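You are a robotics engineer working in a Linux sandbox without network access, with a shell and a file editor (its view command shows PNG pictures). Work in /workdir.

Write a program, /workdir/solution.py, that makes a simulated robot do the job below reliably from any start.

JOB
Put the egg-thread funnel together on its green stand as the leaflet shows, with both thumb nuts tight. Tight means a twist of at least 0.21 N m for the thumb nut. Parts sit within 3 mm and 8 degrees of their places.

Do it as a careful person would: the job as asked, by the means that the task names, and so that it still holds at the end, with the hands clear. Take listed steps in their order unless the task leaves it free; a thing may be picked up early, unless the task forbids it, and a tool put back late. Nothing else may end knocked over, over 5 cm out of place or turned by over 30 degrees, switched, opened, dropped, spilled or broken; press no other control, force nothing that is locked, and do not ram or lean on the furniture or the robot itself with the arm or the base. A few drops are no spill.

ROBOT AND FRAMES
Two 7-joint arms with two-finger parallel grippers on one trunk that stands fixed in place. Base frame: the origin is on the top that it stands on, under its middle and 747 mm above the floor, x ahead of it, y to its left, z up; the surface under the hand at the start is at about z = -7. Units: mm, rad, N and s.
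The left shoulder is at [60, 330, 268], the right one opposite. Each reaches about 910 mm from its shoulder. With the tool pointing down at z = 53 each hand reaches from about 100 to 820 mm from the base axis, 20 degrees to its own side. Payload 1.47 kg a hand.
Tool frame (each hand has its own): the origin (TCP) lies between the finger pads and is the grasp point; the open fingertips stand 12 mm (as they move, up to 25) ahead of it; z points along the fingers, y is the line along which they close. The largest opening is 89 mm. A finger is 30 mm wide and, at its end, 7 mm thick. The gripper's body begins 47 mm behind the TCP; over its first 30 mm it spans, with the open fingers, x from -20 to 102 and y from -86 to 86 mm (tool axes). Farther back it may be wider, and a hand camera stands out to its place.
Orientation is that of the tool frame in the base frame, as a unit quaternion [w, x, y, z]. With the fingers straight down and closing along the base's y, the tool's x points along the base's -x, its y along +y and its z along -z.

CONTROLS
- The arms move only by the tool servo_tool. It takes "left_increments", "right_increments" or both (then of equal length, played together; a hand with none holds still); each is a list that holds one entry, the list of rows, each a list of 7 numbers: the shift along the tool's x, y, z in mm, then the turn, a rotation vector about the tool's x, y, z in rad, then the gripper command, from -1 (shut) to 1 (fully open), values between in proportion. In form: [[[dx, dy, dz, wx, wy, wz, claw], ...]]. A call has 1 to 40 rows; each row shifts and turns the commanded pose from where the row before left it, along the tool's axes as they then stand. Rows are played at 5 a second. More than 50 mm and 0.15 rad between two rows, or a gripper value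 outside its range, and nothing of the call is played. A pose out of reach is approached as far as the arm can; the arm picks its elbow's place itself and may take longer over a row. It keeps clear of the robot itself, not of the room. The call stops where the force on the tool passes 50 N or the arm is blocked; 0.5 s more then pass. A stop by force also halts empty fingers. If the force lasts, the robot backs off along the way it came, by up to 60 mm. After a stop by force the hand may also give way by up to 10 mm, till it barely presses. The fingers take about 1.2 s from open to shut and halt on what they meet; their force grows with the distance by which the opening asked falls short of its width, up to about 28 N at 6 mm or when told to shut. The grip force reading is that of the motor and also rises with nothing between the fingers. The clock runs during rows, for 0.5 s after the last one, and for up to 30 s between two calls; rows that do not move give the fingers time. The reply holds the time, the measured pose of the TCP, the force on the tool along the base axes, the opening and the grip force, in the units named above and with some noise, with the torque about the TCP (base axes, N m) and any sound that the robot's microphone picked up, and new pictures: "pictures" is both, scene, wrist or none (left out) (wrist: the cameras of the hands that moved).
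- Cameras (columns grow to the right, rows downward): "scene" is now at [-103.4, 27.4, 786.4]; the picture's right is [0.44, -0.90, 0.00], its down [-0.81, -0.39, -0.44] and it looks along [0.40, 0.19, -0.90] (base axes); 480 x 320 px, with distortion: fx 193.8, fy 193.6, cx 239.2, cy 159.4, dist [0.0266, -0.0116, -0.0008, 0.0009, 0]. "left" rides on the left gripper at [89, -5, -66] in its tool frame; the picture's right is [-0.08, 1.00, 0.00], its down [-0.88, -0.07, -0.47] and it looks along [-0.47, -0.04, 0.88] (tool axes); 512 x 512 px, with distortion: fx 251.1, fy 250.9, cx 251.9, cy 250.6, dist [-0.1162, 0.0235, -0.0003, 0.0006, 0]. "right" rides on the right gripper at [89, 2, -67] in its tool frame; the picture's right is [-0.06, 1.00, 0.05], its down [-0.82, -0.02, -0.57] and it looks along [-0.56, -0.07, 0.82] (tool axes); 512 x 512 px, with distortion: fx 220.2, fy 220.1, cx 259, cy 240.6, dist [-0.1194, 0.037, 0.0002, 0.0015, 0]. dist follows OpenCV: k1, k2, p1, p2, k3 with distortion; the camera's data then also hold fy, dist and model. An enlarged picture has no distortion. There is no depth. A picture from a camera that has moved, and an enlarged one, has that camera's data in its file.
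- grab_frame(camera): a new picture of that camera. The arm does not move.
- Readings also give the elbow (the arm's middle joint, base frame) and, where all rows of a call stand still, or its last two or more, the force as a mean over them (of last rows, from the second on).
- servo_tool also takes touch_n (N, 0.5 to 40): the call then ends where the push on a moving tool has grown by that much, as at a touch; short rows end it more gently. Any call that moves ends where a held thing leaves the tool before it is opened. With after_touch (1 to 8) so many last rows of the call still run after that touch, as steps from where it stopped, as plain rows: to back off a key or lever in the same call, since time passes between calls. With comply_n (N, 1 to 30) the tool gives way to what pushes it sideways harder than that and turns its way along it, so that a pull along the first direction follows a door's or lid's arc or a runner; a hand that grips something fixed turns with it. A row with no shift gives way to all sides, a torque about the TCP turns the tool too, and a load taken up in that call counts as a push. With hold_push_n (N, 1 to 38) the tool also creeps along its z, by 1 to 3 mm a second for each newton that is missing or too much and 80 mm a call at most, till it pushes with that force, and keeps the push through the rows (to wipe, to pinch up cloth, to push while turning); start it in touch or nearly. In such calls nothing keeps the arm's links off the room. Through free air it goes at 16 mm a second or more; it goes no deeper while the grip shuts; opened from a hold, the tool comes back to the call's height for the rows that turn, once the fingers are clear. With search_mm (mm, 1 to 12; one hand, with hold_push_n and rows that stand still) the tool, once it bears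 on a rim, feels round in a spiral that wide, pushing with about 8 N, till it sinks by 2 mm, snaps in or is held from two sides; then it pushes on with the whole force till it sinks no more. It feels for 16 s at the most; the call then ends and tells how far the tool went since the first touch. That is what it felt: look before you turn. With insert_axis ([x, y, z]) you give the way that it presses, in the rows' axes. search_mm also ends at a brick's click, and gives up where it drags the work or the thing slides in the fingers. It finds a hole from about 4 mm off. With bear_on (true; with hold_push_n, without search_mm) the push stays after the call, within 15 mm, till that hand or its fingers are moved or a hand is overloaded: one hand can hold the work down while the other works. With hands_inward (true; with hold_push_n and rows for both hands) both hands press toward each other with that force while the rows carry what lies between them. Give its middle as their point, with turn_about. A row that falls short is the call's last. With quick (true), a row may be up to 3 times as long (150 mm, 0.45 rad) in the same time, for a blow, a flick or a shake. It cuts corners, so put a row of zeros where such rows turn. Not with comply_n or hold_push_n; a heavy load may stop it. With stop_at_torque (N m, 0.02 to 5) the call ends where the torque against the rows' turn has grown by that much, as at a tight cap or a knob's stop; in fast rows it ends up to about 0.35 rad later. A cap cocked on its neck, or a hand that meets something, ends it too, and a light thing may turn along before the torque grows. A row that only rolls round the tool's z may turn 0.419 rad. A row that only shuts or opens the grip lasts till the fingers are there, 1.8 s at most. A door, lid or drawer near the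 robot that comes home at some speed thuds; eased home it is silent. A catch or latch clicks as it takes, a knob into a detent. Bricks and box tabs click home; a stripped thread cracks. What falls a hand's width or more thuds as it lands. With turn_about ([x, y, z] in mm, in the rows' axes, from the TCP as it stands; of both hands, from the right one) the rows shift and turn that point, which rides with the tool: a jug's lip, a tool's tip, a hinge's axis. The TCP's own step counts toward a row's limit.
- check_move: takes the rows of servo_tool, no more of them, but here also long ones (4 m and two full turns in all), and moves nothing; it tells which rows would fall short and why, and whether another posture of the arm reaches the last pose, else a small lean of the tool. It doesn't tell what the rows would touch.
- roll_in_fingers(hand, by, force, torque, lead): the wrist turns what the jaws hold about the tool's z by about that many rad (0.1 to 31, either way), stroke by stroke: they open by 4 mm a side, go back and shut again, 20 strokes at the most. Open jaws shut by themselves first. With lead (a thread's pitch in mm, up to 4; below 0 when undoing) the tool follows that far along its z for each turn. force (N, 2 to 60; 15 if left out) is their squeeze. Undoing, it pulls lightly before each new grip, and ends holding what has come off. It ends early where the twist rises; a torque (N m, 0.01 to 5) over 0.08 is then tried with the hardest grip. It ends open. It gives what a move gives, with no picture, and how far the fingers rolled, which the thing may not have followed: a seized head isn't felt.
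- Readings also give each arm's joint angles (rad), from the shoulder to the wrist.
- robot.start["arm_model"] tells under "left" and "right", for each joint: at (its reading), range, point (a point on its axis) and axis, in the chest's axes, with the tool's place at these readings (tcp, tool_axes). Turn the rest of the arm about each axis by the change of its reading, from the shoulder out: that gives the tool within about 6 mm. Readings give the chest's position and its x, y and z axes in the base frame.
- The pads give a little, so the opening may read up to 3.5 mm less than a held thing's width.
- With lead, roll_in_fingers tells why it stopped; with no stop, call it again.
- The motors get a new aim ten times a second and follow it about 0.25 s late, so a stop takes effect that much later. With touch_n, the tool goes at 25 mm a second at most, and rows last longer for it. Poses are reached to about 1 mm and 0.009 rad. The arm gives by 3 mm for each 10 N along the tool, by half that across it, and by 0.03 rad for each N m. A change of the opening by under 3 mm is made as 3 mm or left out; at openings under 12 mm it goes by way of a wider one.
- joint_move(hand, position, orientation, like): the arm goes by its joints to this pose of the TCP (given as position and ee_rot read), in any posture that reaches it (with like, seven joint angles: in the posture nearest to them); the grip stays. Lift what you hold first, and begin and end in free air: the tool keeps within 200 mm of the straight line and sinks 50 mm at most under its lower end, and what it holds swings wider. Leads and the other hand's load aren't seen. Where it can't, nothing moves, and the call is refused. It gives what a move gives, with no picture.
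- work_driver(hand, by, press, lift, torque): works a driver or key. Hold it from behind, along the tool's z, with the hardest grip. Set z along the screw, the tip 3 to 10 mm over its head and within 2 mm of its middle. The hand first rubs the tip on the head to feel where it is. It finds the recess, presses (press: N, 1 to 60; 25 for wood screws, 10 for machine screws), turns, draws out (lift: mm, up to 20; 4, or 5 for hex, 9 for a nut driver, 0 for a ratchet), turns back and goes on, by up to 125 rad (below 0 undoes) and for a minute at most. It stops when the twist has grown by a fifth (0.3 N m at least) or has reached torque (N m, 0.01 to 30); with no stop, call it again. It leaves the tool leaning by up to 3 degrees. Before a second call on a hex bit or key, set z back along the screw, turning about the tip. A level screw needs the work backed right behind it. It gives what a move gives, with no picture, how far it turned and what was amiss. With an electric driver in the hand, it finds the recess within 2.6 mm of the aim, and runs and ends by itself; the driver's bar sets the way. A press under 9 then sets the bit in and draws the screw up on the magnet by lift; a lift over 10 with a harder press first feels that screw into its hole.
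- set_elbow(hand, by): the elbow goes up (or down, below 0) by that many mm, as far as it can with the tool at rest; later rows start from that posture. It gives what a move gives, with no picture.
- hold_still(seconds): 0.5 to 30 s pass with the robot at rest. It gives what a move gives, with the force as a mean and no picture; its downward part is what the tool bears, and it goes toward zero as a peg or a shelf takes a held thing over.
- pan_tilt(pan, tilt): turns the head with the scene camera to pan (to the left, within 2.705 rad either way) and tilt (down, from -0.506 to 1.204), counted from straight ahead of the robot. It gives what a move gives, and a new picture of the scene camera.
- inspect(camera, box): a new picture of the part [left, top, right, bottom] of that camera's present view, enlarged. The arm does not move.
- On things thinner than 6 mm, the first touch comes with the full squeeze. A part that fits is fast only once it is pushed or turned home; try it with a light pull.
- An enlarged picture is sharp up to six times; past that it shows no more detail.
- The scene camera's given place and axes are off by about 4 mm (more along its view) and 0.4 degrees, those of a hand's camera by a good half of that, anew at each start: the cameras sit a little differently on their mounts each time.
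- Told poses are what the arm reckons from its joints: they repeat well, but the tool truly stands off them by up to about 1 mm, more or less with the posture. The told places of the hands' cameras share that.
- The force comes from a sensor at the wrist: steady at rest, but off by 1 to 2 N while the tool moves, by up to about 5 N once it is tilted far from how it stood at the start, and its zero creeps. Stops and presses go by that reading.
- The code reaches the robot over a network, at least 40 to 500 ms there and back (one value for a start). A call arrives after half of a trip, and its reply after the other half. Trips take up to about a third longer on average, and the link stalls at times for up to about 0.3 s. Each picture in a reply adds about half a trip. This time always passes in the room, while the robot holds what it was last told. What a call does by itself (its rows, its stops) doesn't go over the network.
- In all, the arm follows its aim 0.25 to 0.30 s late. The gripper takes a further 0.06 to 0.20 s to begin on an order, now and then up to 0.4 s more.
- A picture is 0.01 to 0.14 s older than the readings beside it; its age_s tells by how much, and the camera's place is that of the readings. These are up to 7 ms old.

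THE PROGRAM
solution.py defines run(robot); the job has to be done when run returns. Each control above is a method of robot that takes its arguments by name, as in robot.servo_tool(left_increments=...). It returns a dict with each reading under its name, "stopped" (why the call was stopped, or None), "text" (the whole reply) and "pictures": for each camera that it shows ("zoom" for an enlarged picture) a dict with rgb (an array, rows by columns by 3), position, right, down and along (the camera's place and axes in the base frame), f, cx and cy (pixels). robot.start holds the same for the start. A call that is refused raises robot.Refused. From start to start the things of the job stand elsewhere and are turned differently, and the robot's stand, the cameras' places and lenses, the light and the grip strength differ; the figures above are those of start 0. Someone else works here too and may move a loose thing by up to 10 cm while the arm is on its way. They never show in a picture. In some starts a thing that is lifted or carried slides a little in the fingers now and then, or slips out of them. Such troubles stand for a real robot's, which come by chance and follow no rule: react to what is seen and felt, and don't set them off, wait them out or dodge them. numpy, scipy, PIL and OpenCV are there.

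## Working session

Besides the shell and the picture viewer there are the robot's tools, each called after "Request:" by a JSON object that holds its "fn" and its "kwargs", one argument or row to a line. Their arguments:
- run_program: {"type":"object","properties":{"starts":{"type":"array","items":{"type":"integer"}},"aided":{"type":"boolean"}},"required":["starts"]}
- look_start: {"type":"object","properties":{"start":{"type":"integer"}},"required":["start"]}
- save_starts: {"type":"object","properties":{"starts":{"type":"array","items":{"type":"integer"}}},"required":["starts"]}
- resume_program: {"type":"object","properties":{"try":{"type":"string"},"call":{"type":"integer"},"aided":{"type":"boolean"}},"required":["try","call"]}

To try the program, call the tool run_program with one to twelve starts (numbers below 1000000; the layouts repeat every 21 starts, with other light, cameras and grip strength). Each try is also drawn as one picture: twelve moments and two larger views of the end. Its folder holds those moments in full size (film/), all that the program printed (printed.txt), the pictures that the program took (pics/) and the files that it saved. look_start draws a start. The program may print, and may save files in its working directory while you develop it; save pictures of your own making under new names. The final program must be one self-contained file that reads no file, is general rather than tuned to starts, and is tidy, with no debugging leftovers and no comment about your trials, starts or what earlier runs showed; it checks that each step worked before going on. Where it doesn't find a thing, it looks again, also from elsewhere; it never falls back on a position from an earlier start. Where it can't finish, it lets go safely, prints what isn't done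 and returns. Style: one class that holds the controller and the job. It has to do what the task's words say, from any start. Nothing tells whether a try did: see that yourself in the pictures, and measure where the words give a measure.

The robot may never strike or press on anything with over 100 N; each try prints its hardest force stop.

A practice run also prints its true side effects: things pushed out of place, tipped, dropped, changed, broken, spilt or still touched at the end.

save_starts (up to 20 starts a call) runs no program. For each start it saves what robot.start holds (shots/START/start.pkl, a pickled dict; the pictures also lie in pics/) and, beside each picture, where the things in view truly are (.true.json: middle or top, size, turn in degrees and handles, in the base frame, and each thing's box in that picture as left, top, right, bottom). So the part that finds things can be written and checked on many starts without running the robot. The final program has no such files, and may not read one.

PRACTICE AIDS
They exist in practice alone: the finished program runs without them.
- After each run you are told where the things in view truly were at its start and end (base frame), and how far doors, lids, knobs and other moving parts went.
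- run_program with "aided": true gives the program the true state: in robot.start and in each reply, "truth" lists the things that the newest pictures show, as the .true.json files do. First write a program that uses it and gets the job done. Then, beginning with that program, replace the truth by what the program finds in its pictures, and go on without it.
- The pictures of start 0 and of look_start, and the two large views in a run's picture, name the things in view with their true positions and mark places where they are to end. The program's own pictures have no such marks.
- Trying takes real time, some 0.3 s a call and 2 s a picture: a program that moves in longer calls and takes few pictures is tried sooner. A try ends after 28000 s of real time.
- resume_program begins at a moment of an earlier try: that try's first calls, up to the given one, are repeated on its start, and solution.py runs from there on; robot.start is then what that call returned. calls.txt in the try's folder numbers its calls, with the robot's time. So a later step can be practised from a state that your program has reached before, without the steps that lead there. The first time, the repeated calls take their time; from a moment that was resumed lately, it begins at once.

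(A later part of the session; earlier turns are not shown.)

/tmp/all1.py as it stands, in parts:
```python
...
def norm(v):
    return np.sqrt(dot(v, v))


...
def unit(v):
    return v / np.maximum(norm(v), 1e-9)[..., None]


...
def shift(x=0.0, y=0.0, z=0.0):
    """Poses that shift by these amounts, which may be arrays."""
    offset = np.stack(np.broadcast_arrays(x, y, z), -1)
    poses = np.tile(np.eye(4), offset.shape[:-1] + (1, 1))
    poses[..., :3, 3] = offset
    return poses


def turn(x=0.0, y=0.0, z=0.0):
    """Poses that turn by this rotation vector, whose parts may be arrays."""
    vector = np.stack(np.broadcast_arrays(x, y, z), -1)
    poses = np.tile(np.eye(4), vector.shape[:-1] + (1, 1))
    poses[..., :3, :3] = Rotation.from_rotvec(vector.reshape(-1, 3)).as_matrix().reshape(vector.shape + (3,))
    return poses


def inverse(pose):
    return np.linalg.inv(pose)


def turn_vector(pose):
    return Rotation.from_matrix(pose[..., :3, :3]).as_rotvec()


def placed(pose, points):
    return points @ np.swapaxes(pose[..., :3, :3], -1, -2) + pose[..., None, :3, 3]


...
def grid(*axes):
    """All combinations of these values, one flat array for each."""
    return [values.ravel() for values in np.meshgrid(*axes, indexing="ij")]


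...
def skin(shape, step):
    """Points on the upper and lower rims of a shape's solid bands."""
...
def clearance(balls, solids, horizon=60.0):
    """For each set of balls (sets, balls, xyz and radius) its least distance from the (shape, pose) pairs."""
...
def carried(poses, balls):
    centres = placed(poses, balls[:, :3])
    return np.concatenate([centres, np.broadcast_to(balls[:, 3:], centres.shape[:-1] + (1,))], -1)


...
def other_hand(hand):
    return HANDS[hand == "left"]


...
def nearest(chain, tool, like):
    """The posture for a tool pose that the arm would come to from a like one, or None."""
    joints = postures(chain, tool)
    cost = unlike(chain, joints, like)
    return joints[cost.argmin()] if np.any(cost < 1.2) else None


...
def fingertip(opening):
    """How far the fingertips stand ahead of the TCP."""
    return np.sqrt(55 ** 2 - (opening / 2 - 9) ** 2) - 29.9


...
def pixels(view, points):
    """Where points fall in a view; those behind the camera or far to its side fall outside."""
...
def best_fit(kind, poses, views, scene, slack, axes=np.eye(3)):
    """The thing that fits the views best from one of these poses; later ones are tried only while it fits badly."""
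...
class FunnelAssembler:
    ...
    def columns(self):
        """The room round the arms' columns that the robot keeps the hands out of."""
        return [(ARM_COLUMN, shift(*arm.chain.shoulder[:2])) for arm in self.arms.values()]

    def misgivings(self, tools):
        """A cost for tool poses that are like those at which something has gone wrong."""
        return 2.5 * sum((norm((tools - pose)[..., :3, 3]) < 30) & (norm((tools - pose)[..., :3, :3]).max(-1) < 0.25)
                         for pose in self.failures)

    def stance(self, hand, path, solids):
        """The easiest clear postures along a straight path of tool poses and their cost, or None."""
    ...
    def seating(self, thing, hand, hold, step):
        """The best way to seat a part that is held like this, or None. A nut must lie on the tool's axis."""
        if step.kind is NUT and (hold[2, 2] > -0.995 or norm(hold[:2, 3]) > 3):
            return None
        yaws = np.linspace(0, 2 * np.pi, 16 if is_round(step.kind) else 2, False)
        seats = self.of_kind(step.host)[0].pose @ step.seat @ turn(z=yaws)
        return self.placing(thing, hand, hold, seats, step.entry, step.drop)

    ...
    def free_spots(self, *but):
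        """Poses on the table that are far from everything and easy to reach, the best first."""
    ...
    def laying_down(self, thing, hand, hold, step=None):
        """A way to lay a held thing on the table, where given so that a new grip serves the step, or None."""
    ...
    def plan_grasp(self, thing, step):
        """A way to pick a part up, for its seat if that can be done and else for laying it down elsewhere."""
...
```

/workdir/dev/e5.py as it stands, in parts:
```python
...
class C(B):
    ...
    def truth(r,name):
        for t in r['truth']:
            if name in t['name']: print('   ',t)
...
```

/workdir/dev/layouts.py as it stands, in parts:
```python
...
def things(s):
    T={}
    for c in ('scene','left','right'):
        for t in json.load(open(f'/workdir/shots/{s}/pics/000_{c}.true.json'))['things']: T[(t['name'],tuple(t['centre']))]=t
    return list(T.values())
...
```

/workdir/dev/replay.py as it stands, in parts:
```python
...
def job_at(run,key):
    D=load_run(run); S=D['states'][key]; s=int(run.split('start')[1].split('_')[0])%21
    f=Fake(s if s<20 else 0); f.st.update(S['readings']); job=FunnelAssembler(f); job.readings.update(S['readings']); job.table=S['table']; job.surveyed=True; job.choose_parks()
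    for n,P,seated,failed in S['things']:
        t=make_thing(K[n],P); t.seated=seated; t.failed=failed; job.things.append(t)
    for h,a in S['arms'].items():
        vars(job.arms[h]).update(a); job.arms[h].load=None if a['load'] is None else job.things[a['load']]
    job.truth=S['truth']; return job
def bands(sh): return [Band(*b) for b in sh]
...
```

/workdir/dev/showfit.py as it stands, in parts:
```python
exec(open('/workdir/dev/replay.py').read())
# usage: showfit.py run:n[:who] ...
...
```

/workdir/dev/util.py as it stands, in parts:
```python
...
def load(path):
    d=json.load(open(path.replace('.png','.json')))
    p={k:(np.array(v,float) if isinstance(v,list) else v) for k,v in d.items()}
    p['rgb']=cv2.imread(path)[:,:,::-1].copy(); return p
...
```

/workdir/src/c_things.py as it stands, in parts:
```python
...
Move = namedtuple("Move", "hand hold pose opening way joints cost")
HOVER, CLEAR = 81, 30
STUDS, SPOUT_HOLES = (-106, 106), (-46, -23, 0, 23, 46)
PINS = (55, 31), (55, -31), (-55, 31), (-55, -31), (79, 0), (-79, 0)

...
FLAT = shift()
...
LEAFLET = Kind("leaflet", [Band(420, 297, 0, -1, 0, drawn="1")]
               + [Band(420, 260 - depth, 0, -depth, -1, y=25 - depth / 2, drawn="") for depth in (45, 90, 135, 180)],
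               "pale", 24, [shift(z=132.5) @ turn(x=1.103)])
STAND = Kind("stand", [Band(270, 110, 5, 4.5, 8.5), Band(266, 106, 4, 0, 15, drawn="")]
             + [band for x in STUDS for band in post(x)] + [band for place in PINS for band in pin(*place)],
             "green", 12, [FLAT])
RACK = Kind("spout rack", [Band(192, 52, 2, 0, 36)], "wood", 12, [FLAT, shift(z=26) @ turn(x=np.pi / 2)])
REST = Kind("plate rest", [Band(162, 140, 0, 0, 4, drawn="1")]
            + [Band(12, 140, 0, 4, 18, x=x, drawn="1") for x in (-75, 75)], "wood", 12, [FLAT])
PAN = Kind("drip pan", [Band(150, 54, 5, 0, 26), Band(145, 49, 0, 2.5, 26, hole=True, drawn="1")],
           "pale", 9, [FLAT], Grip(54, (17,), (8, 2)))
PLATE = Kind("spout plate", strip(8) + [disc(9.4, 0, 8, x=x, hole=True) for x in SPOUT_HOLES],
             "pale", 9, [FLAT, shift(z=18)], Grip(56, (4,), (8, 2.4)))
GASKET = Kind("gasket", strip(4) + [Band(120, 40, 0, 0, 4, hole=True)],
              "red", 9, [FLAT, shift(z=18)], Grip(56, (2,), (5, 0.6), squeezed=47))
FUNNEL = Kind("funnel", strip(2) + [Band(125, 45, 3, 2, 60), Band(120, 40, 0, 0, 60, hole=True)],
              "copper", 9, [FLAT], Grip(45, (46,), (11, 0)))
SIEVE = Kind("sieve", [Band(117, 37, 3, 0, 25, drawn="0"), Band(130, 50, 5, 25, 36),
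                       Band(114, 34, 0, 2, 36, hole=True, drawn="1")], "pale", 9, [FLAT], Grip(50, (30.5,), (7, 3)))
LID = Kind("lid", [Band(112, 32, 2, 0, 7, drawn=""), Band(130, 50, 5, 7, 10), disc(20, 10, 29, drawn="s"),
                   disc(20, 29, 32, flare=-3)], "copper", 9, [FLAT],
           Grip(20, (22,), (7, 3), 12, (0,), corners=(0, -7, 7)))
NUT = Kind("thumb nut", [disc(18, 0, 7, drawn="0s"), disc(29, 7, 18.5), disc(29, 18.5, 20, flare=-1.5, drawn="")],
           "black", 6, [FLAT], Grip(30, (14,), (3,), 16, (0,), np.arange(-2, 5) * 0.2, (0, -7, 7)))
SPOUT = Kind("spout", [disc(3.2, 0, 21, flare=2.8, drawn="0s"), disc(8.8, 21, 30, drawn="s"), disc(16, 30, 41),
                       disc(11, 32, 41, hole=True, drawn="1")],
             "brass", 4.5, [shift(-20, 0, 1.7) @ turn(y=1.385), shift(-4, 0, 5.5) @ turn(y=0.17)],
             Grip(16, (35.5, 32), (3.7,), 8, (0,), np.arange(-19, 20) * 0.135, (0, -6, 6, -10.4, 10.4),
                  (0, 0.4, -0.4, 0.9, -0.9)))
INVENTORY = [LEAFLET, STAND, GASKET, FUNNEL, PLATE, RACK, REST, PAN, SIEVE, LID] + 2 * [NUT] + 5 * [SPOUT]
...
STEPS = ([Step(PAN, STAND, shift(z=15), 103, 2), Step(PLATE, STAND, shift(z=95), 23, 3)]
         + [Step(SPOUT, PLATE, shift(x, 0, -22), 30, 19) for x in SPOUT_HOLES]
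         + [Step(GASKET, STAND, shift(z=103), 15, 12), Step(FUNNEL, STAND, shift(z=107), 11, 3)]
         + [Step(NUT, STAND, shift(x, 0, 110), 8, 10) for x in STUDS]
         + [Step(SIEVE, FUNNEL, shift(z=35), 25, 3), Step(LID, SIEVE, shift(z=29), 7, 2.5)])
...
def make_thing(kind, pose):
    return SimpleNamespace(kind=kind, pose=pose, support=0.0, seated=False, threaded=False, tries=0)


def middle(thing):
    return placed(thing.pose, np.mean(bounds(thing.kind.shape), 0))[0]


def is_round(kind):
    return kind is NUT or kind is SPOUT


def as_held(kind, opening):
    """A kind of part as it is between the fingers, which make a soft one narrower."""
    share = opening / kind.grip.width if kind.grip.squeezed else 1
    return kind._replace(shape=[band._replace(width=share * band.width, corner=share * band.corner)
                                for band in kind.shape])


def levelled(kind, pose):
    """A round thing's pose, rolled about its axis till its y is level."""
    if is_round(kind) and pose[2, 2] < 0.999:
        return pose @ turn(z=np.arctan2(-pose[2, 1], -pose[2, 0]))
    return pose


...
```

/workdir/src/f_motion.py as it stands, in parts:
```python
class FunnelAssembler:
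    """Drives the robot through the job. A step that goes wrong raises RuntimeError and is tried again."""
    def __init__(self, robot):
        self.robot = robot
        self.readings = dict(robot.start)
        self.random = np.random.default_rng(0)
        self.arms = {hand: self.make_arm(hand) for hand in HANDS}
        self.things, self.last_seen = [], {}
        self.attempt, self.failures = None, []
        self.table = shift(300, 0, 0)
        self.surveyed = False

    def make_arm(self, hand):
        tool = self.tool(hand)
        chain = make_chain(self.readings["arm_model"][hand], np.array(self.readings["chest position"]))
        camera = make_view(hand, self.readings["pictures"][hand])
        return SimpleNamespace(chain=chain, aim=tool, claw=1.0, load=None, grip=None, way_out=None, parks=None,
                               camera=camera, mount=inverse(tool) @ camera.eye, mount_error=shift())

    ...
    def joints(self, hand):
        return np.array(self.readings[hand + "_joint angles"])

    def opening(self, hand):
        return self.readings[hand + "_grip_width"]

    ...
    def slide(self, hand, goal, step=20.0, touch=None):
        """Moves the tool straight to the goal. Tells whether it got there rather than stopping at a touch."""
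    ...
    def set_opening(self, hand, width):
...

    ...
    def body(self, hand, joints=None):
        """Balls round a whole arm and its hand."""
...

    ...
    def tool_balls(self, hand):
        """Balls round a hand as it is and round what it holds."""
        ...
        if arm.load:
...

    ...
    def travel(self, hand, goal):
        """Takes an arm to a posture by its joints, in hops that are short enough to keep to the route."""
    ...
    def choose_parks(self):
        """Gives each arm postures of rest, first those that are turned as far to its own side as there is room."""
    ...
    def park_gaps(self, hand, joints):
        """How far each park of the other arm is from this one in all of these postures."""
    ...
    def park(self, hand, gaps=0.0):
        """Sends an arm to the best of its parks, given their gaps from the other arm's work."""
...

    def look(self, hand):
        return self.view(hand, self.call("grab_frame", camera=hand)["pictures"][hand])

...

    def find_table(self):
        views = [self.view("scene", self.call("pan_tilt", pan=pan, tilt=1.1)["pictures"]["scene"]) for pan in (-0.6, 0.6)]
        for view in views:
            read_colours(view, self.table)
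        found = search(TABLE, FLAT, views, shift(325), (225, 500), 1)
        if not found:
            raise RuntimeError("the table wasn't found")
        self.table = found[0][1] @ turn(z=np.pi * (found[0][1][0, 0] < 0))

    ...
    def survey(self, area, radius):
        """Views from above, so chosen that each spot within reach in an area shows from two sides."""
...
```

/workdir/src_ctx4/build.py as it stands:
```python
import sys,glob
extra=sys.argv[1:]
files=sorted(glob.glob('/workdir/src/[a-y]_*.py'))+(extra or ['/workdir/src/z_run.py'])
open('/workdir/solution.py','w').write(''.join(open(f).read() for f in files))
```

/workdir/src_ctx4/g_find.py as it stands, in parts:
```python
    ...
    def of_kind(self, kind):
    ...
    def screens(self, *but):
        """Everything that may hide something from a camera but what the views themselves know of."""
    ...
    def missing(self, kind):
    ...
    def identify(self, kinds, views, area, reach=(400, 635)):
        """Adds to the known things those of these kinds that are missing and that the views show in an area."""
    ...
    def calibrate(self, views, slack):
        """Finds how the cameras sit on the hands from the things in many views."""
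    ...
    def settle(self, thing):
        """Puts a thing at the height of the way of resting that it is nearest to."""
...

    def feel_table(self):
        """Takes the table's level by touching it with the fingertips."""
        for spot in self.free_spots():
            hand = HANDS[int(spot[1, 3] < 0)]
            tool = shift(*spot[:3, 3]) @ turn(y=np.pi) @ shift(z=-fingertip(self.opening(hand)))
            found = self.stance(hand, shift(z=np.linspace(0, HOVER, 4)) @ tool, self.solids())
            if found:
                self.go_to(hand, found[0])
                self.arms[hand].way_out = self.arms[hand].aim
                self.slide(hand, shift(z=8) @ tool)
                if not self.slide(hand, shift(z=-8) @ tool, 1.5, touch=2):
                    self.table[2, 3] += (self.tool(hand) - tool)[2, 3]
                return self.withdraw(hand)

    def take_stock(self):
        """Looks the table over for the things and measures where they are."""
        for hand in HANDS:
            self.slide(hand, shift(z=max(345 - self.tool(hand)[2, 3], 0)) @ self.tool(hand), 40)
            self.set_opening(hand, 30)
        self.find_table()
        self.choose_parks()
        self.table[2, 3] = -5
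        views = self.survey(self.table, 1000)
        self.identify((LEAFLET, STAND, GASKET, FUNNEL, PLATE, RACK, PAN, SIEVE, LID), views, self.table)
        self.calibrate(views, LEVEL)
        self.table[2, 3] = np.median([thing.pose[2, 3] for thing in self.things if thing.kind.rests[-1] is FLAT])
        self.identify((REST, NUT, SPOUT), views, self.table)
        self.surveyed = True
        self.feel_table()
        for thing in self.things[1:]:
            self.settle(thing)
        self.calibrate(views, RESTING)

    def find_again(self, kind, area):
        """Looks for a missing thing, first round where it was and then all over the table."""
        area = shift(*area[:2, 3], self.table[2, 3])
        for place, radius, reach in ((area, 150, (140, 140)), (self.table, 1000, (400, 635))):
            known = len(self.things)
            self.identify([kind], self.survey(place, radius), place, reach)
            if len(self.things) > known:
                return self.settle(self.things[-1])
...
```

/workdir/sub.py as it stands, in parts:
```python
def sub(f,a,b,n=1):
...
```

```bash
cd /workdir && cat > src/i_work.py <<'EOF'

    # Measuring at close range

    def can_slide(self, hand, goal):
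        """Whether a straight way to the goal is clear for the arm, the hand and its load."""
        arm, way = self.arms[hand], [self.joints(hand)]
        for pose in shift(*np.outer((arm.aim - goal)[:3, 3], np.linspace(0.75, 0, 4))) @ goal:
            way.append(nearest(arm.chain, pose, way[-1]))
            if way[-1] is None or np.abs(way[-1] - way[-2]).max() > 0.5:
                return False
        solids = self.solids()
        gaps = self.gaps(hand, np.array(way[1:]), self.tool_balls(hand), solids, self.body(other_hand(hand)))
        return gaps.min() > 5 and clearance(carried(goal[None], self.tool_balls(hand)), self.columns())[0] > 5

    def side_views(self, hand, aside, thing=None):
        """Views from both sides of where the hand is, of one thing if that is given."""
        centre, views = self.arms[hand].aim, []
        across = unit(centre[:3, 1] * (1, 1, 0))
        for side in (aside, -aside):
            for goal in shift(*side * across[:2], np.array([0, 40])) @ centre:
                if self.can_slide(hand, goal):
                    self.slide(hand, goal, 25)
                    views.append(self.look(hand, thing))
                    self.slide(hand, centre, 25)
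                    break
        return views or [self.look(hand, thing)]

    def lose(self, thing, trouble):
        """Notes that a thing has to be looked for."""
        self.things = [other for other in self.things if other is not thing]
        self.lost.append(thing)
        raise RuntimeError(f"the {thing.kind.name} {trouble}")

    def sight(self, hand, thing):
        """Measures where a loose thing lies."""
        slack = LOOSE * (1, 1, 0.3, 1, 1, 1) if 0.5 < thing.pose[2, 2] < 0.999 else RESTING
        starts = shift(*grid((0, -0.8, 0.8), (0, -0.8, 0.8)) * np.array(thing.kind.grain)) @ thing.pose
        seen = best_fit(thing.kind, starts, [self.look(hand, thing)], self.screens(thing), slack)
        if seen.support < 0.35:
            self.lose(thing, "isn't where it was")
        thing.pose = levelled(thing.kind, seen.pose)

    def check_hold(self, hand):
        """Makes sure that the load is still between the fingers. A soft one shows only in the grip's force."""
        arm = self.arms[hand]
        thing, grip = arm.load, arm.load.kind.grip
        thing.pose = self.tool(hand) @ arm.grip
        excess = self.opening(hand) - (grip.squeezed or grip.width)
        if not -3.5 < excess < 4 or self.readings[hand + "_finger_force"] < 1:
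            arm.load = None
            self.set_opening(hand, grip.width + 8)
            self.lose(thing, "isn't in the fingers")

    def sight_load(self, hand):
        """Measures how the load sits in the fingers, where it may have slid."""
        self.check_hold(hand)
        arm, view = self.arms[hand], self.look(hand, self.arms[hand].load)
        kind, tool, view.loads = as_held(arm.load.kind, self.opening(hand)), self.tool(hand), []
        x, z, pitch = grid((0, -0.8, 0.8), (0, 0.8), (0, -0.2, 0.2))
        pivot = tool @ shift(z=fingertip(self.opening(hand)) - 5)
        starts = pivot @ shift(x * kind.grain, 0, z * kind.grain) @ turn(y=pitch) @ inverse(pivot) @ tool @ arm.grip
        seen = best_fit(kind, starts, [view], [], HELD, tool[:3, :3])
        arm.sure = seen.support > 0.5
        if not arm.sure:
            raise RuntimeError(f"the {kind.name} doesn't show well in the fingers")
        change, arm.grip = inverse(arm.grip) @ inverse(tool) @ seen.pose, inverse(tool) @ seen.pose
        if norm(change[:3, 3]) > 3.5 or norm(turn_vector(change)) > 0.07:
            raise RuntimeError(f"the {kind.name} has slid in the fingers")

    def sight_host(self, host, views):
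        """Measures where a part of the assembly is, and with it the whole. Tells whether it was there."""
        seen = make_thing(host.kind, host.pose)
        fit([seen], views, self.screens(host), STANDING, (3, 1.5, 0.8, 0.4))
        if seen.support > 0.3:
            self.move_assembly(seen.pose @ inverse(host.pose))
        return seen.support > 0.3

    def check_seat(self, hand, thing, host):
        """Makes sure that a part sits in its place, if need be by a second look from both sides."""
        on_host = inverse(host.pose) @ thing.pose
        self.sight_host(host, [self.look(hand)])
        thing.pose = host.pose @ on_host
        for again in (False, True):
            views = self.side_views(hand, 40, thing) if again else [self.look(hand, thing)]
            seen = best_fit(thing.kind, shift(z=np.array([0, 4, 8])) @ thing.pose, views, self.screens(thing), SEATED)
            error = middle(seen) - middle(thing)
            if seen.support > 0.45 and np.abs(error).max() < 3.3 and dot(seen.pose[:3, 2], UP) > 0.99:
                thing.seated = True
                return
        if seen.support <= 0.45:
            self.lose(thing, "isn't on its seat")
        thing.pose = seen.pose
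        raise RuntimeError(f"the {thing.kind.name} doesn't sit right")

    # Handling

    def go_to(self, move):
        """Makes room for an arm's work and takes the arm to where that begins."""
        self.attempt = move.pose @ move.hold
        self.park(other_hand(move.hand), self.park_gaps(move.hand, move.joints))
        self.travel(move.hand, move.joints[-1])

    def withdraw(self, hand):
        """Takes a hand back out of where it has reached in."""
        arm = self.arms[hand]
        way_out, arm.way_out = arm.way_out, None
        if way_out is not None:
            self.slide(hand, way_out, 15)

    def pick(self, thing, grasp):
        """Picks a thing up, with a look at it from afar and one from close by."""
        hand, arm = grasp.hand, self.arms[grasp.hand]
        self.set_opening(hand, grasp.opening)
        self.go_to(grasp)
        arm.way_out = arm.aim
        self.sight(hand, thing)
        self.slide(hand, shift(*0.3 * grasp.way) @ thing.pose @ grasp.hold)
        self.sight(hand, thing)
        tool = thing.pose @ grasp.hold
        self.slide(hand, shift(*0.25 * grasp.way) @ tool)
        if not self.slide(hand, tool, 4, touch=4) and norm((self.tool(hand) - tool)[:3, 3]) > 2.5:
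            raise RuntimeError(f"the fingers met something at the {thing.kind.name}")
        grip = inverse(self.tool(hand)) @ thing.pose
        grip[1, 3] = inverse(grasp.hold)[1, 3]
        if thing.kind is NUT and thing.pose[2, 3] - self.table[2, 3] > 100:
            self.unscrew(hand)
        self.set_opening(hand, thing.kind.grip.squeezed)
        arm.load, arm.grip, arm.sure, arm.way_out = thing, grip, True, shift(*grasp.way) @ arm.aim
        self.check_hold(hand)
        if not self.slide(hand, shift(*0.2 * grasp.way) @ arm.aim, 6, touch=12):
            self.let_go(hand, grasp.opening)
            raise RuntimeError(f"the {thing.kind.name} doesn't come away")
        self.withdraw(hand)
        self.check_hold(hand)

    def let_go(self, hand, opening):
        arm = self.arms[hand]
        arm.load.pose, arm.load = self.tool(hand) @ arm.grip, None
        self.set_opening(hand, opening)

    def lay_down(self, hand, step=None):
        """Lays the load on the table, if possible so that a new grip serves the step."""
        arm = self.arms[hand]
        thing, hold = arm.load, inverse(arm.grip)
        move = self.laying_down(thing, hand, hold, step) or self.laying_down(thing, hand, hold)
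        if not move:
            raise RuntimeError(f"no place to lay the {thing.kind.name} down")
        self.go_to(move)
        self.check_hold(hand)
        arm.way_out = shift(z=40) @ arm.aim
        if self.slide(hand, shift(z=12) @ move.pose @ hold, touch=5):
            self.slide(hand, shift(z=-2) @ move.pose @ hold, 2, touch=2)
        self.let_go(hand, move.opening)
        self.settle(thing)
        self.withdraw(hand)

    def roll(self, hand, way):
        """Turns a nut down (1) or up (-1) its stud for a while. Tells why that stopped, if it did."""
        arm = self.arms[hand]
        options = {"torque": TIGHTENING} if way > 0 else {}
        reply = self.call("roll_in_fingers", hand=hand, by=31 * way, lead=THREAD_PITCH * way, **options)
        arm.aim, arm.claw = self.tool(hand), self.opening(hand) / 44.4 - 1
        return reply["stopped"] or ""

    def screw(self, hand, lowest):
        """Turns a nut down till the twist shows that it is tight. Tells whether it did before the tool got too low."""
        for _ in range(6):
            stop = self.roll(hand, 1)
            if stop or self.tool(hand)[2, 3] < lowest:
                return "torque asked for" in stop
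        return False

    def unscrew(self, hand):
        """Turns a nut up till it has come off its stud."""
        for _ in range(5):
            if self.roll(hand, -1):
                return

    def seat(self, move, step):
        """Brings the load over its seat, measures both, lowers it and checks how it sits."""
        hand, arm = move.hand, self.arms[move.hand]
        thing, host = arm.load, self.of_kind(step.host)[0]
        on_host = inverse(host.pose) @ move.pose
        self.go_to(move)
        self.stand_in_doubt = not self.sight_host(host, self.side_views(hand, 30 if is_round(thing.kind) else 70))
        if self.stand_in_doubt:
            raise RuntimeError(f"the {host.kind.name} isn't where it was")
        self.sight_load(hand)
        seat = host.pose @ on_host
        tool = seat @ inverse(arm.grip)
        arm.way_out = shift(z=step.entry + CLEAR) @ tool
        self.slide(hand, shift(z=step.entry + 6) @ tool, 12)
        self.slide(hand, shift(z=move.way[2] or -1.5) @ tool, 2.5, touch=3)
        self.check_hold(hand)
        short = (self.tool(hand) - tool)[2, 3]
        if short > step.drop + 1:
            raise RuntimeError(f"the {thing.kind.name} stopped {short:.0f} mm above its seat")
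        fast = step.kind is not NUT or self.screw(hand, tool[2, 3] - 1)
        self.let_go(hand, move.opening)
        thing.pose, arm.way_out = seat, shift(z=60) @ arm.aim
        self.withdraw(hand)
        if not fast:
            raise RuntimeError(f"the {thing.kind.name} didn't get tight")
        self.check_seat(hand, thing, host)

    # The job

    def recover(self):
        """Gets the hands out of where they were and finds again what has been lost."""
        for hand, arm in self.arms.items():
            if arm.load:
                self.check_hold(hand)
            self.withdraw(hand)
        if self.stand_in_doubt:
            self.find_assembly()
        while self.lost:
            thing = self.lost.pop()
            self.find_again(thing.kind, thing.pose)

    def do_step(self, step):
        """Takes a step further from whatever state it is in. Tells whether it is done."""
        self.recover()
        for hand, arm in self.arms.items():
            if arm.load:
                move = arm.sure and self.seating(arm.load, hand, inverse(arm.grip), step)
                if move and self.misgivings(move.pose @ move.hold) < 7:
                    self.seat(move, step)
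                    return True
                self.lay_down(hand, step)
        if self.missing(step.host) or all(thing.seated for thing in self.of_kind(step.kind)):
            self.find_again(step.host if self.missing(step.host) else step.kind)
            return False
        thing = min((thing for thing in self.of_kind(step.kind) if not thing.seated), key=lambda thing: thing.tries)
        thing.tries += 1
        self.pick(thing, self.plan_grasp(thing, step))
        return False

    def persist(self, work, *arguments, rounds):
        """Repeats a piece of work till it tells that it is done. Tells whether it was."""
        for _ in range(rounds):
            self.attempt = None
            try:
                if work(*arguments):
                    return True
            except RuntimeError as trouble:
                print(f"Trying again: {trouble}.")
                self.failures += [] if self.attempt is None else [self.attempt]
        return False

    def leave(self, hand):
        """Puts down what a hand may still hold and takes it clear of the work."""
        self.withdraw(hand)
        if self.arms[hand].load:
            self.lay_down(hand)
        self.park(hand)
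        return True

    def assemble(self):
        """Does the leaflet's steps in their order, and says what is left if one of them fails."""
        steps = list(STEPS)
        if self.persist(self.take_stock, rounds=3):
            while steps and self.persist(self.do_step, steps[0], rounds=16):
                steps.pop(0)
            for hand in sorted(HANDS, key=lambda hand: self.tool(hand)[2, 3]):
                self.persist(self.leave, hand, rounds=3)
        print("Not done: " + ", ".join(step.kind.name for step in steps) if steps else "The funnel is together.")
EOF
python - <<'EOF'
import sys; sys.path.insert(0,'/workdir')
from sub import sub
sub('src/c_things.py','seated=False, threaded=False, tries=0','seated=False, tries=0')
sub('src/c_things.py','HOVER, CLEAR = 81, 30\n','HOVER, CLEAR = 81, 30\nTHREAD_PITCH, TIGHTENING = 1.25, 0.3\n')
sub('src/f_motion.py','''        self.things, self.last_seen = [], {}
        self.attempt, self.failures = None, []
        self.table = shift(300, 0, 0)
        self.surveyed = False
''','''        self.table = shift(300, 0, 0)
        self.things, self.lost = [], []
        self.surveyed = self.stand_in_doubt = False
        self.attempt, self.failures = None, []
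''')
sub('src/f_motion.py','''load=None, grip=None, way_out=None, parks=None,
                               camera=camera, mount=inverse(tool) @ camera.eye, mount_error=shift())''','''load=None, grip=None, sure=False, way_out=None,
                               parks=None, park_balls=None,
                               camera=camera, mount=inverse(tool) @ camera.eye, mount_error=shift())''')
s=open('/workdir/src/f_motion.py').read()
a=s.index('    def look(self'); b=s.index('    def find_table')
s=s[:a]+'''    def look(self, hand, thing=None):
        """A view from a hand's camera, enlarged round a thing if one is given and it is small in the picture."""
        arm = self.arms[hand]
        if thing:
            arm.camera.eye = self.tool(hand) @ arm.mount
            uv = pixels(arm.camera, placed(thing.pose, skin(thing.kind.shape, 10)))
            side = max(1.8 * np.ptp(uv, axis=0).max(), 90)
            if side < 300:
                corner = np.clip((uv.min(0) + uv.max(0) - side) / 2, 0, arm.camera.size - side)
                reply = self.call("inspect", camera=hand, box=np.r_[corner, corner + side].astype(int).tolist())
                return self.view(hand, reply["pictures"]["zoom"])
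        return self.view(hand, self.call("grab_frame", camera=hand)["pictures"][hand])

'''+s[b:]
open('/workdir/src/f_motion.py','w').write(s)
sub('src/f_motion.py','''        views = [self.view("scene", self.call("pan_tilt", pan=pan, tilt=1.1)["pictures"]["scene"]) for pan in (-0.6, 0.6)]
''','''        pictures = [self.call("pan_tilt", pan=pan, tilt=1.1)["pictures"]["scene"] for pan in (-0.6, 0.6)]
        views = [self.view("scene", picture) for picture in pictures]
''')
s=open('/workdir/src/g_find.py').read()
a=s.index('    def feel_table')
s=s[:a]+'''    def feel_table(self):
        """Takes the table's level by touching it with the fingertips."""
        for spot in self.free_spots():
            hand = HANDS[int(spot[1, 3] < 0)]
            tool = shift(*spot[:3, 3]) @ turn(y=np.pi) @ shift(z=-fingertip(self.opening(hand)))
            found = self.stance(hand, shift(z=np.linspace(0, HOVER, 4)) @ tool, self.solids())
            if found:
                self.go_to(Move(hand, tool, FLAT, None, None, *found))
                self.arms[hand].way_out = self.arms[hand].aim
                self.slide(hand, shift(z=8) @ tool)
                if not self.slide(hand, shift(z=-8) @ tool, 1.5, touch=2):
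                    self.table[2, 3] += (self.tool(hand) - tool)[2, 3]
                return self.withdraw(hand)

    def take_stock(self):
        """Looks the table over for the things, twice if some don't show, and measures where they are."""
        self.things, self.surveyed, views = [], False, []
        for hand in HANDS:
            self.slide(hand, shift(z=max(345 - self.tool(hand)[2, 3], 0)) @ self.tool(hand), 40)
            self.set_opening(hand, 30)
        self.find_table()
        self.choose_parks()
        self.table[2, 3] = -5
        for _ in range(2):
            if len(self.things) < len(INVENTORY):
                views += self.survey(self.table, 1000)
                self.identify((LEAFLET, STAND, GASKET, FUNNEL, PLATE, RACK, PAN, SIEVE, LID), views, self.table)
                if len(self.things) < 5:
                    raise RuntimeError("too few things were found")
                self.calibrate(views, LEVEL)
                self.table[2, 3] = np.median([thing.pose[2, 3] for thing in self.things if thing.kind.rests[-1] is FLAT])
                self.identify((REST, NUT, SPOUT), views, self.table)
        self.surveyed = True
        self.feel_table()
        for thing in self.things:
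            if thing.kind is not LEAFLET:
                self.settle(thing)
        self.calibrate(views, RESTING)
        return True

    def find_again(self, kind, pose=None):
        """Looks for a missing thing, first round where it was last and then all over the table."""
        places = [] if pose is None else [(shift(*pose[:2, 3], self.table[2, 3]), 150, (140, 140))]
        for place, radius, reach in places + [(self.table, 1000, (400, 635))]:
            known = len(self.things)
            self.identify([kind], self.survey(place, radius), place, reach)
            if len(self.things) > known:
                return self.settle(self.things[-1])
        raise RuntimeError(f"the {kind.name} wasn't found")

    def assembly(self):
        return [thing for thing in self.things if thing.seated or thing.kind is STAND]

    def move_assembly(self, change):
        for thing in self.assembly():
            thing.pose = change @ thing.pose

    def find_assembly(self):
        """Looks for the stand round where it was, and takes what sits on it along."""
        assembly, before = self.assembly(), self.of_kind(STAND)[0].pose
        views, known = self.survey(before, 250), self.things
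        self.things = [thing for thing in known if not any(thing is part for part in assembly)]
        self.identify([STAND], views, before, (140, 140))
        found, self.things, self.stand_in_doubt = self.of_kind(STAND), known, False
        for stand in found:
            self.settle(stand)
            self.move_assembly(stand.pose @ turn(z=np.pi * (dot(stand.pose[:3, 0], before[:3, 0]) < 0)) @ inverse(before))
'''
open('/workdir/src/g_find.py','w').write(s)
EOF
cat > dev/dbg.py <<'EOF'


def run(robot):
    import pickle,time,traceback,copy,sys
    np.set_printoptions(precision=1,suppress=True,linewidth=200)
    RES=globals().get('RESUME')
    if RES:
        robot.start.update({k:v for k,v in RES['start'].items() if k not in robot.start or k=='pictures'})
    job=FunnelAssembler(robot); truth={}; log=open('log.txt','w'); n=[RES['n'] if RES else 0]; shots=[0]; fits=[]
    NAME={'funnel':'copper funnel','spout':'brass spout','sieve':'yolk sieve','lid':'funnel lid','stand':'funnel stand'}
    def say(*a): print(n[0],*a,file=log,flush=True)
    call=job.call
    def spy(control,**a):
        try: r=call(control,**a)
        except RuntimeError as e: say('  REFUSED',str(e)[:150]); raise
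        n[0]+=1
        if r.get('truth') is not None and r.get('pictures'): truth['now']=r['truth']
        if r.get('stopped') and 'changed by as much' not in r['stopped']: say('  STOP',control,r['stopped'][:200])
        if control=='roll_in_fingers': say('  roll',[l for l in r['text'].split('\n') if 'rolled' in l or 'strokes' in l],job.tool(a['hand'])[:3,3],job.joints(a['hand']),'w',job.opening(a['hand']))
        for line in (r.get('text') or '').split('\n'):
            if 'out of reach' in line: say('  SHORT',line[:250])
            if 'sound' in line or 'heard' in line or 'microphone' in line: say('  SOUND',line[:150])
        return r
    job.call=spy
    def err(th):
        tr=[t for t in truth.get('now',[]) if t['name']==NAME.get(th.kind.name,th.kind.name)]
        if not tr: return ''
        t=min(tr,key=lambda t:norm(middle(th)-t['centre']))
        return 'err %s tilt %.1f/%s'%(middle(th)-t['centre'],np.degrees(np.arccos(min(th.pose[2,2],1))),t['tilt'])
    view=job.view
    def spy_view(camera,picture):
        v=view(camera,picture); v.file=shots[0]; shots[0]+=1; v.truth=truth.get('now'); return v
    job.view=spy_view
    def plain_shape(sh): return [tuple(b) for b in sh]
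    def state():
        idx=lambda t:next(i for i,o in enumerate(job.things) if o is t)
        return dict(things=[(t.kind.name,t.pose.copy(),t.seated,t.tries) for t in job.things],lost=[(t.kind.name,t.pose.copy()) for t in job.lost],failures=list(job.failures),table=job.table.copy(),readings={k:v for k,v in job.readings.items() if k not in('pictures','truth','text')},
          arms={h:dict(aim=a.aim,claw=a.claw,grip=a.grip,sure=a.sure,load=idx(a.load) if a.load else None,mount=a.mount,mount_error=a.mount_error,way_out=a.way_out) for h,a in job.arms.items()},truth=truth.get('now'))
    states={}
    plain=globals()['fit']; plain_best=globals()['best_fit']
    def note(who,before,th,views,scene,slack,rest,spreads=None):
        fits.append(dict(n=n[0],who=who,name=th.kind.name,shape=plain_shape(th.kind.shape),before=before,after=th.pose.copy(),support=th.support,scene=[(plain_shape(sh),P) for sh,P in scene],slack=slack,spreads=spreads,rest=rest,
            views=[dict({k:x for k,x in vars(v).items() if k not in('tone','hue','free','loads')},loads=[(plain_shape(sh),P) for sh,P in v.loads]) for v in views]))
        say('  fit',who,th.kind.name,'sup %.2f'%th.support,'moved',middle(th)-middle(make_thing(th.kind,before)),np.degrees(turn_vector(th.pose@inverse(before))),err(th))
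    def spy_fit(things,views,scene,slack,spreads,*a,**k):
        before=things[0].pose.copy(); r=plain(things,views,scene,slack,spreads,*a,**k); who=sys._getframe(1).f_code.co_name
        if job.surveyed and len(things)==1 and who!='best_fit': note(who,before,things[0],views,scene,slack,a,spreads)
        return r
    def spy_best(kind,poses,views,scene,slack,*a):
        th=plain_best(kind,poses,views,scene,slack,*a); note(sys._getframe(1).f_code.co_name,poses[0],th,views,scene,slack,a); return th
    globals()['fit']=spy_fit; globals()['best_fit']=spy_best
    def wrap(name,info):
        f=getattr(job,name)
        def g(*a,**k):
            say(name,info(*a),'t %.0f'%job.readings['clock']); states[(n[0],name)]=state()
            try: return f(*a,**k)
            except RuntimeError as e:
                if name in('do_step','take_stock','leave'): say('  ERROR',e); states[(n[0],'error')]=state()
                raise
        setattr(job,name,g)
    pit=lambda T:'p%.0f'%np.degrees(np.arcsin(np.clip(T[2,0],-1,1)))
    wrap('pick',lambda t,g:'%s %s %s %s c%.1f w%.0f'%(t.kind.name,middle(t),g.hand,pit(t.pose@g.hold),g.cost,g.opening))
    wrap('seat',lambda m,s:'%s %s ^%.0f'%(s.kind.name,pit(m.pose@m.hold),m.way[2]))
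    wrap('lay_down',lambda h,s=None:h)
    wrap('feel_table',lambda:job.table[2,3])
    wrap('take_stock',lambda:'')
    wrap('leave',lambda h:h)
    wrap('find_again',lambda k,p=None:k.name)
    wrap('find_assembly',lambda:'')
    wrap('calibrate',lambda *a:'%.1f %d things'%(job.table[2,3],len(job.things)))
    wrap('do_step',lambda s:s.kind.name)
    wrap('let_go',lambda h,o:'w %.1f f %.1f z %.1f'%(job.opening(h),job.readings[h+'_finger_force'],(job.tool(h)@job.arms[h].grip)[2,3]-job.table[2,3]))
    if RES:
        K={k.name:k for k in INVENTORY}; S=RES['state']; job.table=S['table']; job.surveyed=True; job.choose_parks(); job.failures=S['failures']
        for name,P,seated,tries in S['things']:
            t=make_thing(K[name],P); t.seated=seated; t.tries=tries; job.things.append(t)
        job.lost=[make_thing(K[name],P) for name,P in S['lost']]
        for h,a in S['arms'].items():
            vars(job.arms[h]).update(a); job.arms[h].load=None if a['load'] is None else job.things[a['load']]
        job.take_stock=lambda:True
        del STEPS[:sum(t.seated for t in job.things)]
        if RES.get('steps'): del STEPS[RES['steps']:]
    try:
        if RES and RES.get('code'): exec(RES['code'],dict(globals(),job=job,say=say,robot=robot,truth=truth))
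        else: job.assemble()
    except Exception: print(traceback.format_exc()[-1500:]); say(traceback.format_exc())
    start={k:v for k,v in robot.start.items() if k in('arm_model','chest position')}
    start['pictures']={h:{k:(v if k!='rgb' else v.shape) for k,v in robot.start['pictures'][h].items()} for h in HANDS}
    pickle.dump(dict(states=states,fits=fits,start=start),open('dbg.pkl','wb'))
    print('calls',n[0],'clock',job.readings['clock'])
EOF
cat > dev/mkres.py <<'EOF'
# usage: mkres.py run n [steps | code.py]  -> solution.py that resumes from the state logged at call n
import sys,pickle,base64,glob,os,numpy as np
run,n=sys.argv[1],int(sys.argv[2]); D=pickle.load(open(f'/workdir/runs/{run}/dbg.pkl','rb'))
keys=[k for k in D['states'] if k[0]==n]; key=([k for k in keys if k[1]=='do_step'] or keys)[0]; print(key)
S=dict(D['states'][key]); S.pop('truth'); R=dict(n=n,state=S,start=D['start'])
if len(sys.argv)>3:
    if sys.argv[3].isdigit(): R['steps']=int(sys.argv[3])
    else: R['code']=open(sys.argv[3]).read()
open('/tmp/res.py','w').write('\n\nimport pickle,base64\nRESUME=pickle.loads(base64.b64decode(%r))\nfor _p in RESUME["start"]["pictures"].values(): _p["rgb"]=np.zeros(_p["rgb"],np.uint8)\n'%base64.b64encode(pickle.dumps(R)))
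os.system('python /workdir/src/build.py /tmp/res.py /workdir/dev/dbg.py')
EOF
python - <<'EOF'
import sys; sys.path.insert(0,'/workdir')
from sub import sub
sub('dev/replay.py','t.seated=seated; t.failed=failed; job.things.append(t)','t.seated=seated; t.tries=failed; job.things.append(t)')
sub('dev/replay.py',"job.truth=S['truth']; return job","job.failures=S.get('failures',[]); job.truth=S['truth']; return job")
EOF
python src/build.py dev/dbg.py && python -c "
import ast;ast.parse(open('/workdir/solution.py').read())"; python -m pyflakes solution.py 2>&1 | head; awk 'length>120{print FILENAME": "FNR": "length}' src/*.py
```

```text
python3.13: No module named pyflakes
src/d_sight.py: 62: 122
src/g_find.py: 91: 121
src/g_find.py: 127: 122
```

Request:
{"fn": "run_program", "kwargs": {
  "starts": [17,0,7,19],
  "aided": true
}}

```text
start 17: the program ran to its end; ended at 768 s after 373 calls; force stops 0; side effects: none; picture: runs/025_start17/film.png
truly, at the start (base frame, mm): drip pan middle [364.0, -8.0, 7.0], turned -80.0 degrees; copper funnel middle [319.0, 537.0, 24.0], turned -114.0 degrees; brass spout middle [219.0, -176.0, 0.0], turned -91.0 degrees; brass spout middle [411.0, -123.0, 0.0], turned 100.0 degrees; brass spout middle [139.0, -4.0, 0.0], turned -33.0 degrees; brass spout middle [94.0, 249.0, 0.0], turned 128.0 degrees; brass spout middle [101.0, 163.0, 0.0], turned 151.0 degrees; yolk sieve middle [461.0, 133.0, 12.0], turned -50.0 degrees; funnel lid middle [421.0, 314.0, 10.0], turned -94.0 degrees; thumb nut middle [115.0, 92.0, 4.0], turned 73.0 degrees; thumb nut middle [522.0, -83.0, 4.0], turned 150.0 degrees; leaflet middle [625.0, 284.0, 127.0], turned -82.0 degrees; funnel stand middle [280.0, 258.0,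 53.0], turned -92.0 degrees; spout rack middle [256.0, -18.0, 12.0], turned -81.0 degrees
truly, at the end (base frame, mm): spout plate middle [281.0, 259.0, 93.0], turned -92.0 degrees; gasket middle [148.0, 521.0, 14.0], turned 69.0 degrees; copper funnel middle [319.0, 537.0, 24.0], turned -114.0 degrees; brass spout middle [94.0, 249.0, 0.0], turned 128.0 degrees; yolk sieve middle [461.0, 133.0, 12.0], turned -50.0 degrees; funnel lid middle [421.0, 314.0, 10.0], turned -94.0 degrees; thumb nut middle [115.0, 92.0, 4.0], turned 73.0 degrees; thumb nut middle [522.0, -83.0, 4.0], turned 150.0 degrees; plate rest middle [110.0, 533.0, 3.0], turned -111.0 degrees
Trying again: the spout plate stopped 24 mm above its seat.
Trying again: the left hand fell short.
Trying again: no free way for the left arm.
Trying again: the left hand fell short.
Trying again: the spout isn't on its seat.
Trying again: the spout wasn't found.
Trying again: the left hand fell short.
Trying again: the left hand fell short.
Trying again: the left hand fell short.
Trying again: the left hand fell short.
Trying again: the left hand fell short.
Trying again: the left hand fell short.
Trying again: the left hand fell short.
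Trying again: the left hand fell short.
Trying again: the left hand fell short.
Trying again: the left hand fell short.
Trying again: the left hand fell short.
Not done: spout, spout, gasket, funnel, thumb nut, thumb nut, sieve, lid
calls 373 clock 767.8

start 0: the program ran to its end; ended at 1583 s after 965 calls; force stops 0; side effects: none; picture: runs/025_start0/film.png
truly, at the start (base frame, mm): drip pan middle [485.0, 44.0, 6.0], turned 91.0 degrees; spout plate middle [120.0, 567.0, 15.0], turned 67.0 degrees; gasket middle [198.0, 524.0, 13.0], turned 60.0 degrees; copper funnel middle [352.0, 483.0, 23.0], turned -101.0 degrees; brass spout middle [178.0, -290.0, -2.0], turned -12.0 degrees; brass spout middle [360.0, 169.0, -2.0], turned -36.0 degrees; brass spout middle [171.0, 258.0, -2.0], turned -179.0 degrees; brass spout middle [132.0, -88.0, -2.0], turned 157.0 degrees; brass spout middle [290.0, -239.0, -2.0], turned 72.0 degrees; yolk sieve middle [320.0, -44.0, 11.0], turned 102.0 degrees; funnel lid middle [450.0, -125.0, 9.0], turned 7.0 degrees; thumb nut middle [192.0, -197.0, 3.0], turned 90.0 degrees; thumb nut middle [50.0, -90.0, 3.0], turned -33.0 degrees; leaflet middle [638.0, 264.0, 125.0], turned -86.0 degrees; plate rest middle [159.0, 537.0, 2.0], turned -112.0 degrees; spout rack middle [171.0, -2.0, 11.0], turned -65.0 degrees
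truly, at the end (base frame, mm): drip pan middle [253.0, 217.0, 20.0], turned 95.0 degrees; spout plate middle [253.0, 216.0, 92.0], turned -85.0 degrees; gasket middle [253.0, 217.0, 98.0], turned -85.0 degrees; copper funnel middle [352.0, 483.0, 23.0], turned -101.0 degrees; brass spout middle [257.0, 171.0, 86.0], turned -116.0 degrees; brass spout middle [255.0, 194.0, 86.0], turned 105.0 degrees; brass spout middle [254.0, 216.0, 86.0], turned -115.0 degrees; yolk sieve middle [320.0, -44.0, 11.0], turned 102.0 degrees; funnel lid middle [450.0, -125.0, 9.0], turned 7.0 degrees; thumb nut middle [192.0, -197.0, 3.0], turned 90.0 degrees; thumb nut middle [50.0, -90.0, 3.0], turned -33.0 degrees
Trying again: the drip pan has slid in the fingers.
Trying again: the spout has slid in the fingers.
Trying again: the left hand fell short.
Trying again: the spout isn't where it was.
Trying again: the spout has slid in the fingers.
Trying again: the left hand fell short.
Trying again: the left hand fell short.
Trying again: joint_move was refused: it found no way there; nothing moved.
Trying again: no free way for the right arm.
Trying again: the gasket isn't in the fingers.
Trying again: the gasket wasn't found.
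Trying again: the gasket wasn't found.
Trying again: the gasket wasn't found.
Trying again: the gasket wasn't found.
Trying again: the gasket wasn't found.
Trying again: the gasket wasn't found.
Trying again: the gasket wasn't found.
Trying again: the gasket wasn't found.
Trying again: the gasket wasn't found.
Trying again: the gasket wasn't found.
Trying again: the gasket wasn't found.
Trying again: the gasket wasn't found.
Trying again: the gasket wasn't found.
Trying again: the gasket wasn't found.
Not done: gasket, funnel, thumb nut, thumb nut, sieve, lid
calls 961 clock 1582.7

start 7: the program ran to its end; ended at 682 s after 329 calls; force stops 0; side effects: none; picture: runs/025_start7/film.png
truly, at the start (base frame, mm): drip pan middle [327.0, -79.0, 8.0], turned 84.0 degrees; spout plate middle [99.0, 532.0, 17.0], turned 103.0 degrees; gasket middle [204.0, 549.0, 15.0], turned 96.0 degrees; copper funnel middle [397.0, 562.0, 25.0], turned -82.0 degrees; brass spout middle [176.0, -83.0, 0.0], turned -68.0 degrees; brass spout middle [173.0, -141.0, 0.0], turned 159.0 degrees; brass spout middle [490.0, -112.0, 0.0], turned -167.0 degrees; brass spout middle [153.0, 214.0, 0.0], turned 7.0 degrees; yolk sieve middle [425.0, 149.0, 13.0], turned -98.0 degrees; funnel lid middle [405.0, -116.0, 11.0], turned -93.0 degrees; thumb nut middle [558.0, -46.0, 5.0], turned 52.0 degrees; thumb nut middle [93.0, -132.0, 5.0], turned 168.0 degrees; leaflet middle [600.0, 268.0, 127.0], turned -83.0 degrees; spout rack middle [249.0, -42.0, 13.0], turned -91.0 degrees; funnel stand middle [256.0, 231.0, 54.0], turned -86.0 degrees; plate rest middle [158.0, 540.0, 4.0], turned -82.0 degrees
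truly, at the end (base frame, mm): drip pan middle [257.0, 231.0, 22.0], turned -86.0 degrees; spout plate middle [257.0, 232.0, 94.0], turned -86.0 degrees; copper funnel middle [397.0, 562.0, 25.0], turned -82.0 degrees; brass spout middle [261.0, 186.0, 88.0], turned -150.0 degrees; brass spout middle [259.0, 209.0, 88.0], turned -24.0 degrees; brass spout middle [435.0, -308.0, 0.0], turned -23.0 degrees; brass spout middle [300.0, 167.0, 14.0], turned -163.0 degrees; brass spout middle [257.0, 232.0, 88.0], turned -30.0 degrees; yolk sieve middle [425.0, 149.0, 13.0], turned -98.0 degrees; funnel lid middle [405.0, -116.0, 11.0], turned -93.0 degrees; thumb nut middle [558.0, -46.0, 5.0], turned 52.0 degrees; thumb nut middle [93.0, -132.0, 5.0], turned 168.0 degrees; plate rest middle [158.0, 540.0, 4.0], turned -82.0 degrees
Trying again: no free way for the right arm.
Trying again: the right arm was stopped: stopped (right hand): the held thing left the tool; the commanded pose is now the measured one.
Trying again: the spout isn't in the fingers.
Trying again: the spout wasn't found.
Trying again: no free way for the right arm.
Trying again: the right hand fell short.
Trying again: joint_move was refused: it found no way there; nothing moved.
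Trying again: joint_move was refused: it found no way there; nothing moved.
Trying again: joint_move was refused: it found no way there; nothing moved.
Trying again: no free way for the right arm.
Trying again: no free way for the right arm.
Trying again: the spout isn't where it was.
Trying again: no grip for the spout.
Trying again: no grip for the spout.
Trying again: no grip for the spout.
Trying again: no grip for the spout.
Trying again: no grip for the spout.
Trying again: no grip for the spout.
Trying again: no grip for the spout.
Not done: spout, spout, gasket, funnel, thumb nut, thumb nut, sieve, lid
calls 316 clock 681.5

start 19: the program ran to its end; ended at 1558 s after 978 calls; force stops 0; side effects: none; picture: runs/025_start19/film.png
truly, at the start (base frame, mm): drip pan middle [421.0, 47.0, 6.0], turned 88.0 degrees; spout plate middle [143.0, 510.0, 15.0], turned 119.0 degrees; gasket middle [216.0, 550.0, 13.0], turned -61.0 degrees; copper funnel middle [488.0, 510.0, 23.0], turned 0.0 degrees; brass spout middle [95.0, 33.0, -2.0], turned -54.0 degrees; brass spout middle [238.0, -201.0, -2.0], turned 4.0 degrees; brass spout middle [177.0, -4.0, -2.0], turned 22.0 degrees; brass spout middle [77.0, -186.0, -2.0], turned -164.0 degrees; brass spout middle [151.0, -152.0, -2.0], turned -6.0 degrees; yolk sieve middle [313.0, -59.0, 11.0], turned -88.0 degrees; funnel lid middle [404.0, 267.0, 9.0], turned -85.0 degrees; thumb nut middle [488.0, 15.0, 3.0], turned -92.0 degrees; thumb nut middle [136.0, 85.0, 3.0], turned 66.0 degrees; leaflet middle [634.0, 127.0, 125.0], turned -92.0 degrees; plate rest middle [184.0, 524.0, 2.0], turned -55.0 degrees; spout rack middle [233.0, -58.0, 11.0], turned -90.0 degrees
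truly, at the end (base frame, mm): drip pan middle [267.0, 207.0, 20.0], turned -90.0 degrees; spout plate middle [268.0, 207.0, 92.0], turned -90.0 degrees; gasket middle [268.0, 207.0, 98.0], turned 90.0 degrees; copper funnel middle [488.0, 510.0, 23.0], turned 0.0 degrees; brass spout middle [268.0, 253.0, 86.0], turned -61.0 degrees; brass spout middle [268.0, 207.0, 86.0], turned -32.0 degrees; brass spout middle [268.0, 230.0, 86.0], turned 61.0 degrees; yolk sieve middle [313.0, -59.0, 11.0], turned -88.0 degrees; funnel lid middle [404.0, 267.0, 9.0], turned -85.0 degrees; thumb nut middle [488.0, 15.0, 3.0], turned -92.0 degrees; thumb nut middle [136.0, 85.0, 3.0], turned 66.0 degrees; plate rest middle [184.0, 524.0, 2.0], turned -55.0 degrees
Trying again: no free way for the right arm.
Trying again: the spout isn't where it was.
Trying again: the spout isn't where it was.
Trying again: the gasket isn't in the fingers.
Trying again: the gasket wasn't found.
Trying again: the gasket wasn't found.
Trying again: the gasket wasn't found.
Trying again: the gasket wasn't found.
Trying again: the gasket wasn't found.
Trying again: the gasket wasn't found.
Trying again: the gasket wasn't found.
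Trying again: the gasket wasn't found.
Trying again: the gasket wasn't found.
Trying again: the gasket wasn't found.
Trying again: the gasket wasn't found.
Trying again: the gasket wasn't found.
Trying again: the gasket wasn't found.
Trying again: the gasket wasn't found.
Not done: gasket, funnel, thumb nut, thumb nut, sieve, lid
calls 978 clock 1558.3
```

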